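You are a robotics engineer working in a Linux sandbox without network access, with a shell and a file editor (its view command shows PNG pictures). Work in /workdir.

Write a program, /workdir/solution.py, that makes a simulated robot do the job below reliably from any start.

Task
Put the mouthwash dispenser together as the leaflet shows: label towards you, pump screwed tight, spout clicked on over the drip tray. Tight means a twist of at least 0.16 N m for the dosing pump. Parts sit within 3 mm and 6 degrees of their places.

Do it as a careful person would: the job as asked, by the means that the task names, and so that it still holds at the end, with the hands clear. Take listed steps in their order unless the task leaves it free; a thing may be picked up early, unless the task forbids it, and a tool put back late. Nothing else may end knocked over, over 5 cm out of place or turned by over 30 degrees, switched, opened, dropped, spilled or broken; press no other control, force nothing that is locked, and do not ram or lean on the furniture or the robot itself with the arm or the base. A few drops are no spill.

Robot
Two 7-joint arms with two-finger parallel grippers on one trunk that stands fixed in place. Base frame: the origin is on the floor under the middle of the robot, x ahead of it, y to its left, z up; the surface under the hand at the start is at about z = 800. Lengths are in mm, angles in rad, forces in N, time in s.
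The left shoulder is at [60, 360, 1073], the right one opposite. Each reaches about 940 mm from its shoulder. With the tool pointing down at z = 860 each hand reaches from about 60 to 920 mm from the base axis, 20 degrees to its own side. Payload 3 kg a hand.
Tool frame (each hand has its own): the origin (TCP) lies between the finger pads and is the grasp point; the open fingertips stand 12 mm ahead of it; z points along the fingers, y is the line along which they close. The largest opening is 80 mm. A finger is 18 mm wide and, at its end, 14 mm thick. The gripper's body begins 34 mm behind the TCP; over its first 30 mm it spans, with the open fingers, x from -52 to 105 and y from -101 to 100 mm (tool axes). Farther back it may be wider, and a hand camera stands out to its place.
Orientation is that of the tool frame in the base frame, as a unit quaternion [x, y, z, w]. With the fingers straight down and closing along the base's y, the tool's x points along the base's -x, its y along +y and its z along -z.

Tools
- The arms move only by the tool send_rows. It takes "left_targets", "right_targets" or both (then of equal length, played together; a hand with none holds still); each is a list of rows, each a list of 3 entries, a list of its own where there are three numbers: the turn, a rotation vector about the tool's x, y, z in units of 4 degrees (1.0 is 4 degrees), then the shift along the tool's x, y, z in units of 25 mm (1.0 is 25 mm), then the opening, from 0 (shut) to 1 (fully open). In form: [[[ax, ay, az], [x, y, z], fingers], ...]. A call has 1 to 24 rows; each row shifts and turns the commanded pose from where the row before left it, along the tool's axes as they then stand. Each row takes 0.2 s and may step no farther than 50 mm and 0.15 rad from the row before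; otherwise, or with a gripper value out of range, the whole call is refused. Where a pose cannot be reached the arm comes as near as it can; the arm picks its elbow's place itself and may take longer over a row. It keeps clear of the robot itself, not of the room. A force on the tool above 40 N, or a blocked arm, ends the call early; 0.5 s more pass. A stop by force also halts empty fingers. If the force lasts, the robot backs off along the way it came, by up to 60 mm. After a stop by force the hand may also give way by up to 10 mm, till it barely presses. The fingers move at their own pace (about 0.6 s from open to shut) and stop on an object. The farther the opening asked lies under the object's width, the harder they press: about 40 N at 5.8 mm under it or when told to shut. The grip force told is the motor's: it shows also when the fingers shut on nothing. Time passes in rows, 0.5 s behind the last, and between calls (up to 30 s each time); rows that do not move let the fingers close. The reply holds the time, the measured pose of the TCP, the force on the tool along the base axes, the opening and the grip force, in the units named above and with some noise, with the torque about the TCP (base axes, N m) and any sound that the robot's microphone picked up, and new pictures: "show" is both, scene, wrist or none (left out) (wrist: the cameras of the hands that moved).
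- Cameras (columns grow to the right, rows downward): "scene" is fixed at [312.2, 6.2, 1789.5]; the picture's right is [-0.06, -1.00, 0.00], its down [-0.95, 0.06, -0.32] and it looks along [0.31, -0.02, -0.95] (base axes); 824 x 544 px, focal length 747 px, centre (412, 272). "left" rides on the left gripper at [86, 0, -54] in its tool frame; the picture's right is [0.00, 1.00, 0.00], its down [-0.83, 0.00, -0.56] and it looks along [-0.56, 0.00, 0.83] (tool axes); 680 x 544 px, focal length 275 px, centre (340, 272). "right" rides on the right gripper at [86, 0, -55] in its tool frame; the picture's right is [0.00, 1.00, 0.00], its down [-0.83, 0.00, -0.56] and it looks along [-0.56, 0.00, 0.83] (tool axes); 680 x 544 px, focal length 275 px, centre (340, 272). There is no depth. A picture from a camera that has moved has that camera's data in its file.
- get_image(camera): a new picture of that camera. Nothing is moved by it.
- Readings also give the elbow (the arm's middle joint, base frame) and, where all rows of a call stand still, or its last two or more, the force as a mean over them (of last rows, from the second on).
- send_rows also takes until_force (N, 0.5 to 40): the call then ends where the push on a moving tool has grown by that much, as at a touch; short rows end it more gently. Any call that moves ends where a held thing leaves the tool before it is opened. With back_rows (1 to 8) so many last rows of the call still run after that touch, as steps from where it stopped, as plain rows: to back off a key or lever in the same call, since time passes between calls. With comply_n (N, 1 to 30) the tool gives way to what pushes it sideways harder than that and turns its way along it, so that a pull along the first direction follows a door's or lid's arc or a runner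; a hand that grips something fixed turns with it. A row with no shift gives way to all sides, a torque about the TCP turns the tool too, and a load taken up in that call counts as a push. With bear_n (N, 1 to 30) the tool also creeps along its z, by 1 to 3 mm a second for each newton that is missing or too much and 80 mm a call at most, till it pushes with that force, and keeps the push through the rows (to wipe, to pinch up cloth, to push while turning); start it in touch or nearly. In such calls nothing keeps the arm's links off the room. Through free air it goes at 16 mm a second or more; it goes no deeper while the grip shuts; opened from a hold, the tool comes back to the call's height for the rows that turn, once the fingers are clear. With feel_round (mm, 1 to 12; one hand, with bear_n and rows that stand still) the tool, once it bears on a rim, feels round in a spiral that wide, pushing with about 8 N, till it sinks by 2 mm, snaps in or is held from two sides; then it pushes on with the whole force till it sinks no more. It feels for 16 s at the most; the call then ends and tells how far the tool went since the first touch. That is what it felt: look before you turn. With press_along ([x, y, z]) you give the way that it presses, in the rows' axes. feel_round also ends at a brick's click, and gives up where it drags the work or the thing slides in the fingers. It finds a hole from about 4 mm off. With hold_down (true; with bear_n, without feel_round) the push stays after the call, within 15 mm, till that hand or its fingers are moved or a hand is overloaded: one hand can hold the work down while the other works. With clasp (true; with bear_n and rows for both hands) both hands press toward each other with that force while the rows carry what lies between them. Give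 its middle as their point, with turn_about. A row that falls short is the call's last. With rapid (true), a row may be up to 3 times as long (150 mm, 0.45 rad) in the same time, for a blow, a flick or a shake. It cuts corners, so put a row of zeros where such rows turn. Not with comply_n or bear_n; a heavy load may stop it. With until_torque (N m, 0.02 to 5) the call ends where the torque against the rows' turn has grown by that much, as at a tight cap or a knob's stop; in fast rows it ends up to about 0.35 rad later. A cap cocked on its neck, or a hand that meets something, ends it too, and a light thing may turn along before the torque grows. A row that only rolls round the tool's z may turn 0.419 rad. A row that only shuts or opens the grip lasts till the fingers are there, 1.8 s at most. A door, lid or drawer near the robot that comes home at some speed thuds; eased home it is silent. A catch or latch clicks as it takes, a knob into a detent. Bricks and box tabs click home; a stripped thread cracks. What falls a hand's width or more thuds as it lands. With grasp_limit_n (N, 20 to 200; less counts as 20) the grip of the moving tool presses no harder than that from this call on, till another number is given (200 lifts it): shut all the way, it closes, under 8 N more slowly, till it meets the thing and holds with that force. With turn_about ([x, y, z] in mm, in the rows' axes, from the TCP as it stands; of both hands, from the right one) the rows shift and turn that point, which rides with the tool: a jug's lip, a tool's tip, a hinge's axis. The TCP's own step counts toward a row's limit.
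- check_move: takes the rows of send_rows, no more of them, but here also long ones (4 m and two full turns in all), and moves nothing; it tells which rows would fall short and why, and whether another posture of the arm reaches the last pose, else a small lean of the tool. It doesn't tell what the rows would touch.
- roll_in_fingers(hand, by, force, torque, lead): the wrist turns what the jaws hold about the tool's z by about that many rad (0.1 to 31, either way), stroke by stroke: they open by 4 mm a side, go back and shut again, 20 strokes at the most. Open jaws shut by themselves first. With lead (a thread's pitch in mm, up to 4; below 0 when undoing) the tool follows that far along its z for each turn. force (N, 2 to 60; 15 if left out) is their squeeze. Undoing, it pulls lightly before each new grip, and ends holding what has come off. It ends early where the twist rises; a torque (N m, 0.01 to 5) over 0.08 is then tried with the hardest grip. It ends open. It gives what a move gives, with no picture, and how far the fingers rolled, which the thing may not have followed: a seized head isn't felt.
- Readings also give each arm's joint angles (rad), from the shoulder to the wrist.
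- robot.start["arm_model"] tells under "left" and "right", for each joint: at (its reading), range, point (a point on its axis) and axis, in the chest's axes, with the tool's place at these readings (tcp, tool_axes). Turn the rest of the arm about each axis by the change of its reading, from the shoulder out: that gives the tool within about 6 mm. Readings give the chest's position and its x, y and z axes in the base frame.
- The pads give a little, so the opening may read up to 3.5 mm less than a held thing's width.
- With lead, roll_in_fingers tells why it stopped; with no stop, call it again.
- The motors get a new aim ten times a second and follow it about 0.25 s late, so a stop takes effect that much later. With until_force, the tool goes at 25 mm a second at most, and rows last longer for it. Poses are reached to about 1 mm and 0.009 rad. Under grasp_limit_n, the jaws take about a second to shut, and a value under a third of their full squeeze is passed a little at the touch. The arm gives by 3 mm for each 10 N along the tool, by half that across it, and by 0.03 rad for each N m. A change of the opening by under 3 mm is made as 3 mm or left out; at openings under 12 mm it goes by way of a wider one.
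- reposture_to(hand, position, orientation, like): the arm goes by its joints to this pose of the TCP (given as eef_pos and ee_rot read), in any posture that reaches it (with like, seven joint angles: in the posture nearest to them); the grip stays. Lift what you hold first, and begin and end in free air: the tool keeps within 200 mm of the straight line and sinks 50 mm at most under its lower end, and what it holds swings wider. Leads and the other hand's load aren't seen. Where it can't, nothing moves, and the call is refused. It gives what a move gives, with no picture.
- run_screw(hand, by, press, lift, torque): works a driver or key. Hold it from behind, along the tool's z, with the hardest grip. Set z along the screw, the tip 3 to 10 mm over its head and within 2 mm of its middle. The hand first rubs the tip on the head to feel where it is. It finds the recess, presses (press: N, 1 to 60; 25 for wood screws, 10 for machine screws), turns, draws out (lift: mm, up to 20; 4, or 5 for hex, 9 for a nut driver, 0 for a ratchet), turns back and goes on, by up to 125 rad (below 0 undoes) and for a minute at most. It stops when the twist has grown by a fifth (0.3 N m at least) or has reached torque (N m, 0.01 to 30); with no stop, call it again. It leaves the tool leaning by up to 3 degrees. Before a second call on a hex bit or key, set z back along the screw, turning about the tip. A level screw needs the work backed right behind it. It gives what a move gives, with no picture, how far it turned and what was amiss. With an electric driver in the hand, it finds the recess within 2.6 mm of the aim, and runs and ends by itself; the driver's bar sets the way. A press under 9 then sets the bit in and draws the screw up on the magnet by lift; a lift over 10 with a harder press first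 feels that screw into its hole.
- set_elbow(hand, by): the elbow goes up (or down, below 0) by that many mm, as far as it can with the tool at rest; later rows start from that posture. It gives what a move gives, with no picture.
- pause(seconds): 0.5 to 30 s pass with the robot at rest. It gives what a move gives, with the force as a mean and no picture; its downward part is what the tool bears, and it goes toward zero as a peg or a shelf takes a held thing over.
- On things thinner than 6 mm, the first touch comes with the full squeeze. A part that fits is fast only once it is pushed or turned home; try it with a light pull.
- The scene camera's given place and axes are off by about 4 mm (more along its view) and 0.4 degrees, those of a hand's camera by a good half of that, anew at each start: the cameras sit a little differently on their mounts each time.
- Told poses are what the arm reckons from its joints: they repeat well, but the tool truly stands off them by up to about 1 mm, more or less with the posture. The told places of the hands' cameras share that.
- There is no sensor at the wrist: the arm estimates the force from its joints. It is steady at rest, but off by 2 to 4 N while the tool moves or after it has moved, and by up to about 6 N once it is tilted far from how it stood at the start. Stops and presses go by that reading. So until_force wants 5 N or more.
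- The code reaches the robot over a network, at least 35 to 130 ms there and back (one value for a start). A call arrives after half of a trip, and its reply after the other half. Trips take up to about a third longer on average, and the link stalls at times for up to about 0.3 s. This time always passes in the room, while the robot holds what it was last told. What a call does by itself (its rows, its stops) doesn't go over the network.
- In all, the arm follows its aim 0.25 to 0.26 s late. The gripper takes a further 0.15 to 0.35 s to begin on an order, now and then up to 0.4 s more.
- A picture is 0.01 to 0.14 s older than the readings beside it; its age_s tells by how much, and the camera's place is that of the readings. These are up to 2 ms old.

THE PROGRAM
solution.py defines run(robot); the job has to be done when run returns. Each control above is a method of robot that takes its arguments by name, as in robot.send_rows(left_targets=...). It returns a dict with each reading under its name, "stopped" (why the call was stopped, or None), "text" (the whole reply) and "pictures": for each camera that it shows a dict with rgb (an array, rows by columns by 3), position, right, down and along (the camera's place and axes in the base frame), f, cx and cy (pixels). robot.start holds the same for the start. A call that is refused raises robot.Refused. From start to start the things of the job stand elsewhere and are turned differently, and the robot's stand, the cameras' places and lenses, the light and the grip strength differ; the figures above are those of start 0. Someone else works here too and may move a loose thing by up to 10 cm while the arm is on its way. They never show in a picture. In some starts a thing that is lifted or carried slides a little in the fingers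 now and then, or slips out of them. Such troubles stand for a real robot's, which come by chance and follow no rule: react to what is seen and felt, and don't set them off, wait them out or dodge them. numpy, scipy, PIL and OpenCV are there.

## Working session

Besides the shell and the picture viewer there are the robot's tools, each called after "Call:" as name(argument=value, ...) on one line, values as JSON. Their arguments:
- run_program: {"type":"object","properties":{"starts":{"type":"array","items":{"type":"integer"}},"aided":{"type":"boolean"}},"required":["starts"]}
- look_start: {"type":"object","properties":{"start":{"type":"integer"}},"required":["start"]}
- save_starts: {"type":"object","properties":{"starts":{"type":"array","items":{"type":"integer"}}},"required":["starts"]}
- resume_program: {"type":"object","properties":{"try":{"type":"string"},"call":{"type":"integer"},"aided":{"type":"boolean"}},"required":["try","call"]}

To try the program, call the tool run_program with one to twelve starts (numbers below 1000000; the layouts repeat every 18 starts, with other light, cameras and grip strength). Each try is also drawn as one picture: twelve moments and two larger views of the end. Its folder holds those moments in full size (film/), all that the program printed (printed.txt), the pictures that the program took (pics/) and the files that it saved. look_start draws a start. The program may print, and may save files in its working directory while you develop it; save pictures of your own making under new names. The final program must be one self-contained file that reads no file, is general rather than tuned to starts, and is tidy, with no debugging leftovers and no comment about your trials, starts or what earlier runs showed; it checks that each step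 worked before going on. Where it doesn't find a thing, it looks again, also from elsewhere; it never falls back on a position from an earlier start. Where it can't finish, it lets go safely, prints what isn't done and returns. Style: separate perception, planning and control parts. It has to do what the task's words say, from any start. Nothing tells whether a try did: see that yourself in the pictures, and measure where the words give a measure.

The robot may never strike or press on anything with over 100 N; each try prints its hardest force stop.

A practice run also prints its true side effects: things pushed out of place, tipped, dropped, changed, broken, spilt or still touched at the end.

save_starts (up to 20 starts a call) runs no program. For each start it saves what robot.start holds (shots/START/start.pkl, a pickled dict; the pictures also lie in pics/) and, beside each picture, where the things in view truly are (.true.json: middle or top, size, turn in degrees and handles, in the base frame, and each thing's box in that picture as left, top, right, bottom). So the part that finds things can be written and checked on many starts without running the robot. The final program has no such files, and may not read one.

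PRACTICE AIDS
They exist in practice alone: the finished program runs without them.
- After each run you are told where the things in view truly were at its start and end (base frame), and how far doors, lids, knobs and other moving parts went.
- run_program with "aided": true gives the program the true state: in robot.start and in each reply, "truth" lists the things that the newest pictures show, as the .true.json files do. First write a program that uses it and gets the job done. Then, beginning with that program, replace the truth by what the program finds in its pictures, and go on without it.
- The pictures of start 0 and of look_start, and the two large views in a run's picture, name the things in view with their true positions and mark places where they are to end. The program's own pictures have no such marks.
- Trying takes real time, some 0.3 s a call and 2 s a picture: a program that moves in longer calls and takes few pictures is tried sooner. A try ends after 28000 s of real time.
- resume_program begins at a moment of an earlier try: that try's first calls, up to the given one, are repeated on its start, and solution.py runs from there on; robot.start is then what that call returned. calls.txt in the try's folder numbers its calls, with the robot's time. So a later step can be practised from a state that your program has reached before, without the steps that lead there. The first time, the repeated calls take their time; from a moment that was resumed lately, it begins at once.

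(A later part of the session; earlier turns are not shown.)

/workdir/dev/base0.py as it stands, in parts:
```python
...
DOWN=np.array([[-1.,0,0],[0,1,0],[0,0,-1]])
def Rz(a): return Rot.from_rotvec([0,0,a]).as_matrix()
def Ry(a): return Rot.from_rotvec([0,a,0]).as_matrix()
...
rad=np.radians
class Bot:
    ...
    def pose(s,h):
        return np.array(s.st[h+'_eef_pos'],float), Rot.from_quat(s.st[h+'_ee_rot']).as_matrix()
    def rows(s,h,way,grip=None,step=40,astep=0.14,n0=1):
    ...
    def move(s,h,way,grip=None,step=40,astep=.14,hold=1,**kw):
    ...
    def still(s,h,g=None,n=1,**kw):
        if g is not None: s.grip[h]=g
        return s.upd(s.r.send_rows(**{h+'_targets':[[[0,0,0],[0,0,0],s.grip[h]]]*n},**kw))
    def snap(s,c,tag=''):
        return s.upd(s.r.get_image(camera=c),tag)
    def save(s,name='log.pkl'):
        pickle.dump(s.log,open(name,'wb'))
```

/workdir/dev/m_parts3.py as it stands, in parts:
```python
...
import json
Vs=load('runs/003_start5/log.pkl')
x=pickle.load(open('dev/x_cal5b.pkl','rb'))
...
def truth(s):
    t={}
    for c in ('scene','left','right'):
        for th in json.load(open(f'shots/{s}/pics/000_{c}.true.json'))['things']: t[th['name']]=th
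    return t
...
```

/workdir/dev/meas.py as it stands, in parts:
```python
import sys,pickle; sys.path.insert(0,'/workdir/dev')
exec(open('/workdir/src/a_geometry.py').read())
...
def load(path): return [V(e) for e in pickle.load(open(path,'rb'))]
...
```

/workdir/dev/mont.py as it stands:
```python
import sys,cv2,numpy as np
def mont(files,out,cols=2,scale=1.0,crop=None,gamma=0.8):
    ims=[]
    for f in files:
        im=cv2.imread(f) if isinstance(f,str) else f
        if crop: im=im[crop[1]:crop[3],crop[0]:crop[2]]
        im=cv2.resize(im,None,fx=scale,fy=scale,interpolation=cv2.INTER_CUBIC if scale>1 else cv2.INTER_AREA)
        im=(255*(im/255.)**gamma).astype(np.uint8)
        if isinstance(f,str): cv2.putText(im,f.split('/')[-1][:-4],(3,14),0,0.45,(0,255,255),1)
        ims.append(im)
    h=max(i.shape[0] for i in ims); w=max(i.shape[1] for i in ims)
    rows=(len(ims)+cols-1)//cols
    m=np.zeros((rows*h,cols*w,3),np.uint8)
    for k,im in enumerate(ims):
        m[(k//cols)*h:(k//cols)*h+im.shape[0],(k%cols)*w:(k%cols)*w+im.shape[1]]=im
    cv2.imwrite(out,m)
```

```bash
cd /workdir; d=$(ls -d runs/* | tail -1); echo $d; cat $d/printed.txt | sed "s/'[a-z]*_moment[^']*', //g" | cut -c1-520; tail -3 $d/calls.txt
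```

```text
runs/005_start5
move right [ 450 -400 1100] err [0.1 0.1 0. ] [ 0.11 -0.11  0.  ] F [-1.0, 0.2, -1.3] w 80.0 q [0.026, -0.506, -0.115, 2.498, -0.059, 1.147, -0.051]
move left [571.  135.8 889. ] err [ 0.4 -0.3  0.1] [0.16 0.03 0.09] F [-0.9, 0.9, -0.1] w 80.0 q [0.222, 0.304, 0.192, 2.189, -0.096, 0.658, -0.768]
move left [571.  135.8 829. ] err [0.  0.5 0.4] [0.16 0.03 0.25] F [-0.7, 0.1, 0.4] w 80.0 q [0.237, 0.431, 0.168, 2.187, -0.141, 0.534, -0.737]
    ['clock: 8.3', 'left_eef_pos: [570.0, 136.0, 828.6]', 'left_ft_force: [-0.4, 1.6, 0.4]', 'left_mean force: [-0.08, 0.9, 0.11]', 'left_gripper_width: 55.2', 'left_grip_force: 42.4', 'right_eef_pos: [450.0, -400.0, 1100.0]', 'right_ft_force: [-0.3, -1.1, -1.2]', 'right_mean force: [-0.22, -1.02, -1.18]', 'right_gripper_width: 80.0', 'right_grip_force: 0.0']
move left [571.  135.8 889. ] err [0.3 0.1 1. ] [ 0.19 -0.13 -0.07] F [-0.7, 2.0, -0.1] w 55.2 q [0.213, 0.302, 0.199, 2.19, -0.101, 0.658, -0.768]
move left [650.  -96.2 903. ] err [ 0.2  0.3 -0.1] [0.24 0.08 0.16] F [-1.5, 1.3, -1.7] w 55.2 q [0.471, 0.826, 0.267, 1.29, -0.225, 1.059, -0.801]
move left [650.  -96.2 857. ] err [-0.2 -0.4  0.7] [-0.49 -0.16 -0.32] F [-0.9, 1.4, -1.5] w 55.2 q [0.471, 0.883, 0.262, 1.311, -0.237, 0.969, -0.803]
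STOPPED stopped in row 7 (left hand): the force on the tool changed by as much as was asked; the commanded pose now lies on the row's line, as far along as the tool got
move left [650.  -96.2 839. ] err [0.3 0.1 3.9] [0.08 0.08 0.16] F [-0.5, 1.5, 1.6] w 55.2 q [0.478, 0.913, 0.251, 1.293, -0.243, 0.967, -0.792]
    ['clock: 16.1', 'left_eef_pos: [650.3, -96.1, 842.9]', 'left_ft_force: [-0.5, 1.5, 1.6]', 'left_gripper_width: 55.2', 'left_grip_force: 42.1', 'right_eef_pos: [450.0, -400.0, 1100.0]', 'right_ft_force: [-1.5, -1.5, -1.3]', 'right_gripper_width: 80.0', 'right_grip_force: 0.1', "stopped in row 7 (left hand): the force on the tool changed by as much as was asked; the commanded pose now lies on the row's line, as far along as the tool got"]
    ['clock: 17.2', 'left_eef_pos: [650.2, -96.1, 842.8]', 'left_ft_force: [-0.5, 1.5, 1.2]', 'left_mean force: [-0.44, 1.5, 1.28]', 'left_gripper_width: 68.2', 'left_grip_force: 0.1', 'right_eef_pos: [450.0, -400.0, 1100.0]', 'right_ft_force: [-1.4, -1.5, -1.2]', 'right_mean force: [-1.45, -1.43, -1.18]', 'right_gripper_width: 80.0', 'right_grip_force: 0.2']
move left [650.  -96.2 913. ] err [-0.3  0.2 -0.3] [0.08 0.08 0.16] F [-0.3, 1.7, -0.3] w 68.2 q [0.469, 0.812, 0.271, 1.288, -0.223, 1.073, -0.801]
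   TRUTH {'name': 'drip tray', 'centre': [650.0, -96.0, 834.0], 'size': [56.0, 56.0, 22.0], 'yaw': 90.0, 'tilt': 0, 'foot_top_z': [823.0, 845.0]}
   TRUTH {'name': 'dispenser stand', 'centre': [650.0, -60.0, 830.0], 'size': [156.0, 84.0, 42.0], 'yaw': -90.0, 'tilt': 0, 'foot_top_z': [809.0, 851.0]}
move left [662.   87.6 979.5] err [ 0.3  0.6 -1. ] [-0.29 -0.18 -0.32] F [-0.3, 0.4, -0.7] w 24.4 q [0.565, 0.429, -0.162, 1.726, 0.086, 0.988, 1.501]
move left [662.   87.6 879.5] err [-0.1 -0.3 -0.2] [-0.16  0.04  0.25] F [-0.3, 0.1, 0.3] w 24.4 q [0.555, 0.574, -0.145, 1.772, 0.112, 0.805, 1.492]
move left [662.   87.6 829.5] err [-0.1  0.3  0.1] [ 0.32 -0.07  0.25] F [-0.5, -0.2, -0.8] w 24.4 q [0.552, 0.663, -0.138, 1.768, 0.119, 0.719, 1.491]
    ['clock: 28.6', 'left_eef_pos: [661.9, 87.9, 829.7]', 'left_ft_force: [-0.2, -0.2, -0.3]', 'left_mean force: [-0.36, -0.19, -0.52]', 'left_gripper_width: 2.2', 'left_grip_force: 43.0', 'right_eef_pos: [450.0, -400.0, 1100.0]', 'right_ft_force: [-1.6, -2.2, -0.3]', 'right_mean force: [-1.67, -2.25, -0.34]', 'right_gripper_width: 80.0', 'right_grip_force: 0.1']
move left [662.   87.6 979.5] err [ 0.1 -0.3  0.6] [ 0.13  0.22 -0.32] F [-0.8, 1.1, -1.0] w 2.2 q [0.567, 0.435, -0.162, 1.714, 0.079, 1.005, 1.506]
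move left [671.  -96.2 968.5] err [-0.1  0.1 -0.6] [-0.08 -0.08  0.16] F [-1.5, 0.7, -0.8] w 2.2 q [0.454, 0.831, 0.305, 1.115, -0.237, 1.225, -0.824]
move left [671.  -96.2 872.5] err [0.7 0.5 0.2] [-0.08 -0.08  0.32] F [-0.9, 1.4, -1.1] w 2.2 q [0.456, 0.937, 0.284, 1.176, -0.26, 1.061, -0.81]
STOPPED stopped in row 7 (left hand): the force on the tool changed by as much as was asked; the commanded pose now lies on the row's line, as far along as the tool got
move left [671.  -96.2 854.5] err [ 0.7 -0.5  4.2] [-0.08 -0.08 -0.16] F [-1.2, 0.5, 0.9] w 2.2 q [0.459, 0.96, 0.281, 1.171, -0.265, 1.044, -0.815]
    ['clock: 40.2', 'left_eef_pos: [671.7, -96.7, 858.7]', 'left_ft_force: [-1.2, 0.5, 0.9]', 'left_gripper_width: 2.2', 'left_grip_force: 42.6', 'right_eef_pos: [450.0, -400.1, 1100.0]', 'right_ft_force: [-1.8, -1.0, 0.9]', 'right_gripper_width: 80.0', 'right_grip_force: 0.2', "stopped in row 7 (left hand): the force on the tool changed by as much as was asked; the commanded pose now lies on the row's line, as far along as the tool got"]
    ['clock: 41.2', 'left_eef_pos: [671.7, -96.7, 858.8]', 'left_ft_force: [-1.5, 0.4, 0.7]', 'left_mean force: [-1.45, 0.43, 0.79]', 'left_gripper_width: 20.2', 'left_grip_force: 0.1', 'right_eef_pos: [450.0, -400.0, 1100.0]', 'right_ft_force: [-1.8, -1.1, 0.9]', 'right_mean force: [-1.77, -1.07, 0.95]', 'right_gripper_width: 80.0', 'right_grip_force: 0.1']
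move left [671.  -96.2 918.5] err [-0.3  0.2 -0.4] [-0.08 -0.08 -0.16] F [0.5, 0.6, -0.8] w 20.2 q [0.452, 0.876, 0.295, 1.166, -0.25, 1.133, -0.822]
   TRUTH {'name': 'drip tray', 'centre': [651.0, -96.0, 834.0], 'size': [56.0, 56.0, 22.0], 'yaw': 90.0, 'tilt': 0, 'foot_top_z': [823.0, 845.0]}
   TRUTH {'name': 'drip grate', 'centre': [651.0, -96.0, 849.0], 'size': [49.0, 49.0, 22.0], 'yaw': -90.0, 'tilt': 0, 'foot_top_z': [838.0, 860.0]}
   TRUTH {'name': 'dispenser stand', 'centre': [650.0, -60.0, 830.0], 'size': [156.0, 84.0, 42.0], 'yaw': -90.0, 'tilt': 0, 'foot_top_z': [809.0, 851.0]}
move left [738.9 164.6 972. ] err [-1.1 -0.1  0.1] [ 0.01  0.11 -0.06] F [-1.3, 0.9, 0.8] w 79.6 q [0.243, 0.578, 0.049, 1.499, -0.03, 1.068, 0.035]
move left [738.9 164.6 892. ] err [0.  0.1 0.4] [ 0.01  0.11 -0.06] F [-1.1, 1.3, 0.1] w 79.6 q [0.243, 0.682, 0.045, 1.539, -0.037, 0.923, 0.037]
    ['clock: 50.1', 'left_eef_pos: [738.8, 164.8, 892.5]', 'left_ft_force: [-0.4, 2.1, 0.6]', 'left_mean force: [-0.44, 2.01, 0.6]', 'left_gripper_width: 51.0', 'left_grip_force: 42.9', 'right_eef_pos: [450.0, -400.1, 1100.0]', 'right_ft_force: [-2.1, -1.2, -0.5]', 'right_mean force: [-2.14, -1.12, -0.44]', 'right_gripper_width: 80.0', 'right_grip_force: 0.0']
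move left [738.9 164.6 962. ] err [ 0.1  0.4 -0.2] [ 0.    0.   -0.06] F [-0.5, 0.9, -0.3] w 51.0 q [0.239, 0.592, 0.051, 1.503, -0.031, 1.049, 0.033]
    ['clock: 53.3', 'left_eef_pos: [739.1, 165.0, 961.8]', 'left_ft_force: [-0.4, 0.9, -0.4]', 'left_mean force: [-0.46, 0.87, -0.35]', 'left_gripper_width: 51.0', 'left_grip_force: 42.9', 'right_eef_pos: [450.0, -400.0, 1100.0]', 'right_ft_force: [-1.4, -0.6, 0.0]', 'right_mean force: [-1.39, -0.59, 0.07]', 'right_gripper_width: 80.0', 'right_grip_force: 0.1']
move left [650.  -24.2 962. ] err [-0.4 -0.1 -0.5] [ 0.11  0.   -0.23] F [1.0, 1.5, -1.5] w 51.0 q [0.141, 0.66, 0.56, 1.506, -0.377, 1.087, -2.361]
move left [650.  -24.2 942. ] err [ 0.3 -0.5 -0.2] [0.11 0.   0.34] F [-1.0, 0.7, 0.8] w 51.0 q [0.148, 0.686, 0.548, 1.515, -0.389, 1.052, -2.344]
STOPPED stopped in row 10 (left hand): the force on the tool changed by as much as was asked; the commanded pose now lies on the row's line, as far along as the tool got
move left [650.  -24.2 902. ] err [0.4 0.  4.7] [ 0.    0.   -0.23] F [-1.2, 1.8, 1.8] w 51.0 q [0.157, 0.731, 0.531, 1.532, -0.415, 0.993, -2.34]
    ['clock: 62.6', 'left_eef_pos: [650.4, -24.2, 906.7]', 'left_ft_force: [-1.2, 1.8, 1.8]', 'left_gripper_width: 51.0', 'left_grip_force: 42.9', 'right_eef_pos: [450.0, -400.0, 1100.0]', 'right_ft_force: [-0.6, -0.9, -1.2]', 'right_gripper_width: 80.0', 'right_grip_force: 0.0', "stopped in row 10 (left hand): the force on the tool changed by as much as was asked; the commanded pose now lies on the row's line, as far along as the tool got"]
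    ['clock: 63.7', 'left_eef_pos: [650.4, -24.2, 906.6]', 'left_ft_force: [-1.2, 2.1, 1.4]', 'left_mean force: [-1.19, 2.06, 1.58]', 'left_gripper_width: 80.0', 'left_grip_force: 0.1', 'right_eef_pos: [450.0, -400.0, 1100.0]', 'right_ft_force: [-0.6, -0.8, -1.2]', 'right_mean force: [-0.66, -0.85, -1.18]', 'right_gripper_width: 80.0', 'right_grip_force: 0.1']
move left [650.  -24.2 996. ] err [-0.3 -0.2  0.1] [-0.11 -0.11  0.23] F [-1.0, 0.3, 0.6] w 80.0 q [0.136, 0.623, 0.576, 1.473, -0.356, 1.148, -2.367]
   TRUTH {'name': 'square mouthwash bottle', 'centre': [650.0, -24.0, 879.0], 'size': [52.0, 52.0, 113.0], 'yaw': -91.0, 'tilt': 0, 'foot_top_z': [823.0, 936.0]}
   TRUTH {'name': 'dispenser stand', 'centre': [650.0, -60.0, 830.0], 'size': [156.0, 84.0, 42.0], 'yaw': -90.0, 'tilt': 0, 'foot_top_z': [809.0, 851.0]}
move left [ 450  350 1100] err [1.  0.5 0.3] [-0.11  0.34 -0.23] F [0.7, 0.6, -0.3] w 80.0 q [-0.363, -0.534, 0.344, 2.491, 0.188, 1.171, -0.143]
move right [ 749.4 -178.2  949.6] err [0.  0.4 0.5] [-0.01 -0.19  0.33] F [0.0, 0.7, -0.9] w 52.0 q [0.206, 0.946, 0.047, 0.881, 0.059, 1.646, 0.283]
STOPPED stopped in row 4 (right hand): the force on the tool passed its limit at 40 N (the readings are from after the stop); the commanded pose is now the measured one
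move right [ 722.1 -176.8  874.4] err [3.3 0.4 9.6] [ 0.03  0.17 -0.15] F [-0.9, 0.8, -0.7] w 52.0 q [0.209, 0.883, 0.049, 1.166, 0.066, 1.431, 0.283]
STOPPED stopped in row 3 (right hand): the force on the tool passed its limit at 40 N (the readings are from after the stop); the commanded pose is now the measured one
move right [ 705.7 -175.9  829.3] err [17.4  1.1 49. ] [-1.14 -0.27  0.52] F [0.0, 0.1, -0.1] w 52.0 q [0.222, 0.878, 0.042, 1.187, 0.049, 1.412, 0.286]
    ['clock: 78.9', 'left_eef_pos: [450.7, 350.5, 1100.5]', 'left_ft_force: [-1.2, 1.0, -0.7]', 'left_mean force: [-1.3, 1.01, -0.76]', 'left_gripper_width: 80.0', 'left_grip_force: 0.0', 'right_eef_pos: [723.6, -174.6, 878.3]', 'right_ft_force: [-0.8, 1.2, -0.2]', 'right_mean force: [-0.56, 0.91, -0.19]', 'right_gripper_width: 0.0', 'right_grip_force: 31.4', 'stops so far: 2, the hardest at 40 N']
move right [ 705.  -175.9  887.4] err [-0.3  0.1 -0.2] [ 0.16  0.05 -0.06] F [1.4, -0.5, -0.7] w 0.0 q [0.211, 0.791, 0.052, 1.319, 0.07, 1.365, 0.281]
move right [ 648.4  -24.9 1046.5] err [ 0.1 -0.5  0.2] [-0.15 -0.01 -0.22] F [-0.3, -3.6, -0.6] w 0.0 q [0.042, 0.401, 0.682, 2.175, 0.674, -0.56, -0.7]
   TRUTH {'name': 'dosing pump', 'centre': [671.0, -174.0, 822.0], 'size': [35.0, 35.0, 124.0], 'yaw': 177.0, 'tilt': 80, 'foot_top_z': [794.0, 850.0]}
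move right [648.4 -24.9 976.5] err [ 0.1  0.1 16.6] [-0.03  0.22  0.41] F [-0.5, -4.2, 0.1] w 0.0 q [0.883, 0.461, -0.382, 2.243, -0.003, -0.578, 0.195]
move right [648.4 -24.9 929.5] err [ 0.9  0.9 59.3] [-0.27  0.75 -0.06] F [-0.9, -3.0, 0.5] w 0.0 q [0.885, 0.469, -0.382, 2.236, 0.009, -0.569, 0.194]
    ['clock: 88.3', 'left_eef_pos: [450.6, 350.5, 1100.5]', 'left_ft_force: [-1.2, 1.2, 1.5]', 'left_gripper_width: 80.0', 'left_grip_force: 0.0', 'right_eef_pos: [649.3, -24.0, 988.8]', 'right_ft_force: [-0.9, -3.0, 0.5]', 'right_gripper_width: 0.0', 'right_grip_force: 31.6', 'stops so far: 2, the hardest at 40 N']
   TRUTH {'name': 'dosing pump', 'centre': [671.0, -174.0, 822.0], 'size': [35.0, 35.0, 124.0], 'yaw': 177.0, 'tilt': 80, 'foot_top_z': [794.0, 850.0]}
    ['clock: 89.5', 'left_eef_pos: [450.7, 350.5, 1100.4]', 'left_ft_force: [-1.1, 1.2, 1.5]', 'left_mean force: [-1.08, 1.19, 1.5]', 'left_gripper_width: 80.0', 'left_grip_force: 0.0', 'right_eef_pos: [649.3, -24.0, 988.6]', 'right_ft_force: [-0.9, -3.0, 0.4]', 'right_mean force: [-0.88, -3.0, 0.42]', 'right_gripper_width: 56.5', 'right_grip_force: 0.1', 'stops so far: 2, the hardest at 40 N']
move right [ 594.1  -49.7 1023.1] err [ 42.9  19.2 -25.3] [-0.19  0.66 -0.17] F [0.6, -3.3, 1.4] w 56.5 q [0.96, 0.431, -0.463, 2.29, -0.017, -0.574, 0.229]
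   TRUTH {'name': 'dosing pump', 'centre': [671.0, -174.0, 822.0], 'size': [35.0, 35.0, 124.0], 'yaw': 177.0, 'tilt': 80, 'foot_top_z': [794.0, 850.0]}
   TRUTH {'name': 'square mouthwash bottle', 'centre': [650.0, -24.0, 879.0], 'size': [52.0, 52.0, 113.0], 'yaw': -91.0, 'tilt': 0, 'foot_top_z': [823.0, 936.0]}
move right [ 650.   -24.2 1010. ] err [-0.5  0.4  0.1] [-0.14  0.08  0.27] F [-1.0, -3.2, -1.9] w 56.5 q [0.684, 0.461, -0.197, 1.595, 0.094, 1.1, -0.065]
   TRUTH {'name': 'dosing pump', 'centre': [671.0, -174.0, 822.0], 'size': [35.0, 35.0, 124.0], 'yaw': 177.0, 'tilt': 80, 'foot_top_z': [794.0, 850.0]}
61 90.5 s get_image
62 93.0 s send_rows
63 93.0 s get_image
```

```bash
cd /workdir; cat > dev/show.py <<'E'
import sys,pickle; sys.path.insert(0,'/workdir/dev')
from mont import *
L=pickle.load(open(sys.argv[1]+'/log.pkl','rb'))
tags=sys.argv[2].split(',')
ims=[]
for e in L:
    if e['tag'] in tags:
        im=e['pic']['rgb'][...,::-1].copy(); cv2.putText(im,e['tag'],(3,18),0,.7,(0,255,255),1); ims.append(im)
mont(ims,'/workdir/v/a.png',int(sys.argv[3]),float(sys.argv[4]))
E
python3 dev/show.py runs/005_start5 tray_pre,tray_held,tray_over,grate_pre,grate_held,grate_over,grate_done,bottle_pre,bottle_held,bottle_over,pump_pre,pump_top 3 0.8
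```

```text
(no output)
```

View /workdir/v/a.png

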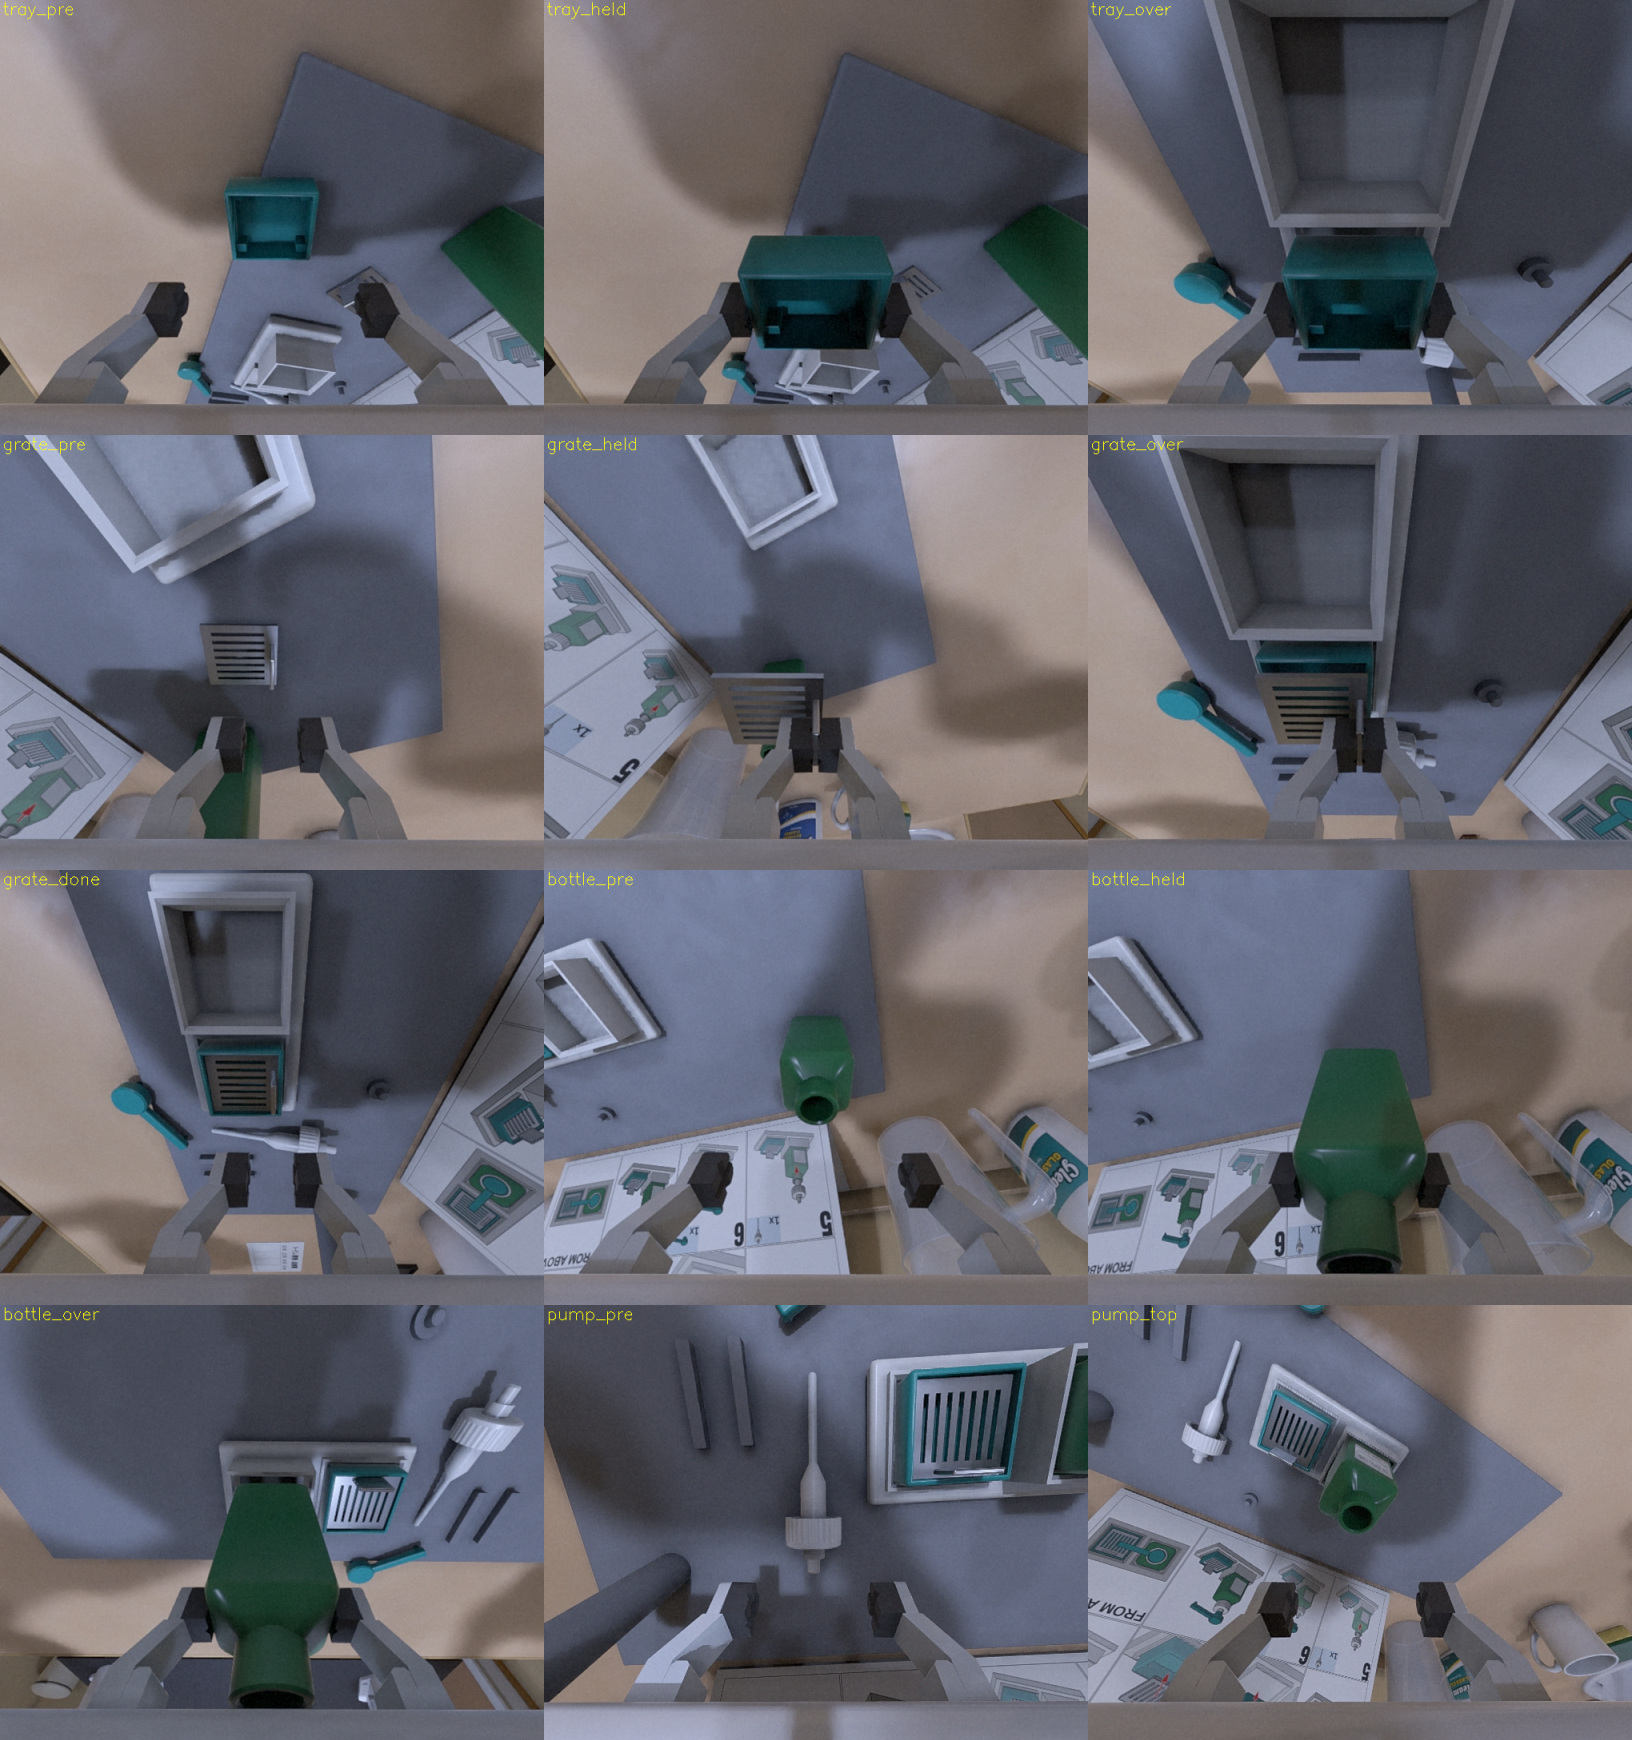

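```bash
cd /workdir; sed -n 40,50p runs/005_start5/calls.txt; cat > dev/e3.py <<'E'
def run(robot):
    b=Bot(robot)
    def D(yaw): return Rz(rad(yaw))@DOWN
    def tr(*names):
        for n in names: print('   TRUTH',b.truth.get(n))
    def short(rep): print('   ',[l for l in rep['text'].split('\n') if not any(k in l for k in ('elbow','chest','joint','ee_rot','left_'))])
    def up(p,d): return np.array(p,float)+[0,0,d]
    L,R='left','right'
    a=Rz(rad(-3))@np.array([np.sin(rad(80.5)),0,np.cos(rad(80.5))])
    g=np.array([671,-174.1,821.7])+a*34.5
    Rg=Rz(rad(-15))@DOWN
    b.move(R,[(g-Rg[:,2]*130,Rg)],grip=.65); b.move(R,[(g-Rg[:,2]*50,Rg)],hold=2); b.snap(R,'pump_pre')
    b.move(R,[(g-Rg[:,2]*2,Rg)],step=15,hold=2); short(b.still(R,0.)); b.snap(R,'pump_grip')
    b.move(R,[(up(g,130),Rg)],step=25,hold=2); b.snap(R,'pump_held')
    for az in (40,55,70,85,100):
        Rp=Rz(rad(az))@Ry(rad(-80.5))@DOWN
        p=np.array([650,-24.2,930.5])-Rp[:,2]*2
        way=[([650,-174,1045],Rp),(up(p,115),Rp),(p,Rp),(p-Rp[:,2]*70,Rp)]
        t=robot.check_move(right_targets=b.rows(R,way,step=4000,astep=5))['text']; print(az,t)
        if t.startswith('every'): break
    b.move(R,way[:2],hold=2); b.snap(R,'pump_over'); b.snap('scene','s1'); tr('dosing pump')
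    b.move(R,[(up(p,45),Rp)],step=5,hold=0,until_force=6); b.snap(R,'pump_in')
    short(b.move(R,[(up(p,-2),Rp)],step=4,hold=0,until_force=6)); b.snap('scene','s2'); tr('dosing pump')
    short(b.still(R,.7)); q=b.pose(R)[0]; b.move(R,[(q-Rp[:,2]*70,Rp)],step=15,hold=2); b.snap(R,'pump_set'); tr('dosing pump','square mouthwash bottle')
    b.move(R,[([600,-80,1040],Rz(rad(az))@Ry(rad(-40))@DOWN),([650,-24.2,1010],D(30))],hold=2); b.snap(R,'pump_top'); tr('dosing pump')
    b.save()
E
cat dev/base0.py dev/e3.py > solution.py
```

```text
40 63.7 s send_rows
41 65.9 s send_rows
42 65.9 s get_image
43 71.3 s send_rows
44 72.0 s send_rows
45 75.1 s send_rows
46 76.5 s send_rows
47 76.5 s get_image
48 77.5 s send_rows
49 78.9 s send_rows
50 80.2 s send_rows
```

Call:
resume_program(try="runs/005_start5", call=44, aided=true)

```text
start 5: the program ran to its end; ended at 97 s after 21 calls; force stops 0; side effects: none; picture: runs/006_start5/film.png
truly, at the start (base frame, mm): drip tray middle [571.0, 136.0, 820.0], turned 108.0 degrees; drip grate middle [681.0, 79.0, 820.0], turned 65.0 degrees; square mouthwash bottle middle [739.0, 165.0, 865.0], turned 75.0 degrees; dosing pump middle [671.0, -174.0, 822.0], turned 177.0 degrees; pump spout middle [561.0, -151.0, 812.0], turned -60.0 degrees; dispenser stand middle [650.0, -60.0, 830.0], turned -90.0 degrees; grey work board middle [690.0, -60.0, 857.0], turned -90.0 degrees; mug middle [750.0, 470.0, 847.0], turned 0.0 degrees
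truly, at the end (base frame, mm): drip tray middle [651.0, -96.0, 834.0], turned 90.0 degrees; drip grate middle [651.0, -96.0, 849.0], turned -90.0 degrees; square mouthwash bottle middle [650.0, -24.0, 879.0], turned -91.0 degrees; dosing pump middle [448.0, -122.0, 813.0], turned 7.0 degrees; pump spout middle [561.0, -151.0, 812.0], turned -60.0 degrees; dispenser stand middle [650.0, -60.0, 830.0], turned -90.0 degrees; grey work board middle [690.0, -60.0, 857.0], turned -90.0 degrees; dispenser leaflet middle [933.0, -60.0, 933.0], turned -90.0 degrees; mug middle [750.0, 470.0, 847.0], turned 0.0 degrees; measuring jug middle [920.0, 270.0, 872.0], turned 140.0 degrees
33, 0.972, 0.559]
40 every row is in reach
move right [ 648.5  -25.5 1045.8] err [ 0.4 -0.5 -0.3] [0.09 0.03 0.08] F [1.8, -2.3, 0.8] w 35.3 q [1.319, 0.314, -0.855, 2.128, 2.758, 0.688, -2.634]
   TRUTH {'name': 'dosing pump', 'centre': [653.0, -28.0, 1011.0], 'size': [35.0, 35.0, 124.0], 'yaw': -139.0, 'tilt': 7, 'foot_top_z': [947.0, 1074.0]}
STOPPED stopped in row 5 (right hand): the force on the tool changed by as much as was asked; the commanded pose now lies on the row's line, as far along as the tool got
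move right [648.5 -25.5 975.8] err [ 0.8 -0.9 56.6] [-0.15 -0.06  0.02] F [1.2, -0.6, -0.3] w 35.2 q [1.307, 0.344, -0.845, 2.133, 2.773, 0.717, -2.635]
STOPPED stopped in row 2 (right hand): the force on the tool changed by as much as was asked; the commanded pose now lies on the row's line, as far along as the tool got
move right [648.5 -25.5 928.8] err [  0.5  -0.5 103.6] [0.02 0.   0.16] F [2.4, -2.5, 2.5] w 35.2 q [1.307, 0.342, -0.843, 2.135, 2.773, 0.717, -2.637]
    ['clock: 90.3', 'right_eef_pos: [649.0, -26.0, 1032.4]', 'right_ft_force: [2.4, -2.5, 2.5]', 'right_moment: [0.1, 0.11, 0.22]', 'right_gripper_width: 35.2', 'right_grip_force: 39.5', "stopped in row 2 (right hand): the force on the tool changed by as much as was asked; the commanded pose now lies on the row's line, as far along as the tool got"]
   TRUTH {'name': 'dosing pump', 'centre': [653.0, -28.0, 997.0], 'size': [35.0, 35.0, 124.0], 'yaw': -139.0, 'tilt': 7, 'foot_top_z': [933.0, 1062.0]}
    ['clock: 91.3', 'right_eef_pos: [649.0, -26.1, 1032.3]', 'right_ft_force: [1.9, -2.1, 0.2]', 'right_mean force: [2.08, -2.23, 0.63]', 'right_moment: [0.1, 0.13, 0.18]', 'right_gripper_width: 56.2', 'right_grip_force: 0.0']
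move right [ 596.1  -70.5 1043.9] err [-0.5  0.7 -0.2] [ 0.09 -0.23 -0.01] F [1.3, -3.8, -1.3] w 56.2 q [1.354, 0.066, -0.897, 2.353, 2.758, 0.703, -2.833]
   TRUTH {'name': 'dosing pump', 'centre': [459.0, -125.0, 813.0], 'size': [35.0, 35.0, 124.0], 'yaw': 138.0, 'tilt': 80, 'foot_top_z': [780.0, 846.0]}
   TRUTH {'name': 'square mouthwash bottle', 'centre': [650.0, -24.0, 879.0], 'size': [52.0, 52.0, 113.0], 'yaw': -91.0, 'tilt': 0, 'foot_top_z': [823.0, 936.0]}
move right [ 650.   -24.2 1010. ] err [-0.1 -0.1  0. ] [-0.11 -0.03 -0.2 ] F [-0.7, 0.2, -0.6] w 56.2 q [1.223, 0.641, -0.901, 1.578, 0.527, 1.183, -0.302]
   TRUTH {'name': 'dosing pump', 'centre': [448.0, -122.0, 813.0], 'size': [35.0, 35.0, 124.0], 'yaw': 7.0, 'tilt': 80, 'foot_top_z': [779.0, 847.0]}
```

```bash
cd /workdir; d=$(ls -d runs/* | tail -1); echo $d; cat $d/printed.txt | cut -c1-420; tail -3 $d/calls.txt; python3 dev/show.py $d pump_pre,pump_grip,pump_held,pump_over,s1,pump_in,s2,pump_set,pump_top 3 0.7
```

```text
runs/006_start5
move right [ 705.  -175.9  957.4] err [-0.2 -0.1 -0.9] [ 0.11 -0.01  0.3 ] F [-1.5, -2.3, -0.8] w 52.0 q [0.216, 0.483, 0.07, 1.695, -0.037, 0.963, 0.557]
move right [ 705.  -175.9  877.4] err [ 0.4  0.1 -0.1] [-0.13 -0.1  -0.29] F [-1.8, -1.0, -0.9] w 52.0 q [0.227, 0.6, 0.058, 1.724, -0.049, 0.815, 0.574]
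move right [ 705.  -175.9  829.4] err [ 0.  -0.4  0.6] [-0.13 -0.1  -0.29] F [-1.2, -1.6, 1.5] w 52.0 q [0.23, 0.684, 0.052, 1.723, -0.054, 0.737, 0.578]
    ['clock: 79.5', 'right_eef_pos: [704.9, -176.2, 830.0]', 'right_ft_force: [-0.9, -0.2, 0.1]', 'right_mean force: [-0.85, -0.61, 0.6]', 'right_moment: [0.26, -0.19, 0.01]', 'right_gripper_width: 36.0', 'right_grip_force: 43.2']
move right [ 705.  -175.9  957.4] err [-0.3 -0.3 -0.2] [0.04 0.34 0.05] F [-1.6, -2.9, -1.3] w 36.0 q [0.222, 0.485, 0.065, 1.689, -0.033, 0.972, 0.559]
40 every row is in reach
move right [ 648.5  -25.5 1045.8] err [ 0.4 -0.5 -0.3] [0.09 0.03 0.08] F [1.8, -2.3, 0.8] w 35.3 q [1.319, 0.314, -0.855, 2.128, 2.758, 0.688, -2.634]
   TRUTH {'name': 'dosing pump', 'centre': [653.0, -28.0, 1011.0], 'size': [35.0, 35.0, 124.0], 'yaw': -139.0, 'tilt': 7, 'foot_top_z': [947.0, 1074.0]}
STOPPED stopped in row 5 (right hand): the force on the tool changed by as much as was asked; the commanded pose now lies on the row's line, as far along as the tool got
move right [648.5 -25.5 975.8] err [ 0.8 -0.9 56.6] [-0.15 -0.06  0.02] F [1.2, -0.6, -0.3] w 35.2 q [1.307, 0.344, -0.845, 2.133, 2.773, 0.717, -2.635]
STOPPED stopped in row 2 (right hand): the force on the tool changed by as much as was asked; the commanded pose now lies on the row's line, as far along as the tool got
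move right [648.5 -25.5 928.8] err [  0.5  -0.5 103.6] [0.02 0.   0.16] F [2.4, -2.5, 2.5] w 35.2 q [1.307, 0.342, -0.843, 2.135, 2.773, 0.717, -2.637]
    ['clock: 90.3', 'right_eef_pos: [649.0, -26.0, 1032.4]', 'right_ft_force: [2.4, -2.5, 2.5]', 'right_moment: [0.1, 0.11, 0.22]', 'right_gripper_width: 35.2', 'right_grip_force: 39.5', "stopped in row 2 (right hand): the force on the tool changed by as much as was asked; the commanded pose now lies on the row's line, as far along as the tool got"]
   TRUTH {'name': 'dosing pump', 'centre': [653.0, -28.0, 997.0], 'size': [35.0, 35.0, 124.0], 'yaw': -139.0, 'tilt': 7, 'foot_top_z': [933.0, 1062.0]}
    ['clock: 91.3', 'right_eef_pos: [649.0, -26.1, 1032.3]', 'right_ft_force: [1.9, -2.1, 0.2]', 'right_mean force: [2.08, -2.23, 0.63]', 'right_moment: [0.1, 0.13, 0.18]', 'right_gripper_width: 56.2', 'right_grip_force: 0.0']
move right [ 596.1  -70.5 1043.9] err [-0.5  0.7 -0.2] [ 0.09 -0.23 -0.01] F [1.3, -3.8, -1.3] w 56.2 q [1.354, 0.066, -0.897, 2.353, 2.758, 0.703, -2.833]
   TRUTH {'name': 'dosing pump', 'centre': [459.0, -125.0, 813.0], 'size': [35.0, 35.0, 124.0], 'yaw': 138.0, 'tilt': 80, 'foot_top_z': [780.0, 846.0]}
   TRUTH {'name': 'square mouthwash bottle', 'centre': [650.0, -24.0, 879.0], 'size': [52.0, 52.0, 113.0], 'yaw': -91.0, 'tilt': 0, 'foot_top_z': [823.0, 936.0]}
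move right [ 650.   -24.2 1010. ] err [-0.1 -0.1  0. ] [-0.11 -0.03 -0.2 ] F [-0.7, 0.2, -0.6] w 56.2 q [1.223, 0.641, -0.901, 1.578, 0.527, 1.183, -0.302]
   TRUTH {'name': 'dosing pump', 'centre': [448.0, -122.0, 813.0], 'size': [35.0, 35.0, 124.0], 'yaw': 7.0, 'tilt': 80, 'foot_top_z': [779.0, 847.0]}
63 93.3 s get_image
64 96.7 s send_rows
65 96.8 s get_image
```

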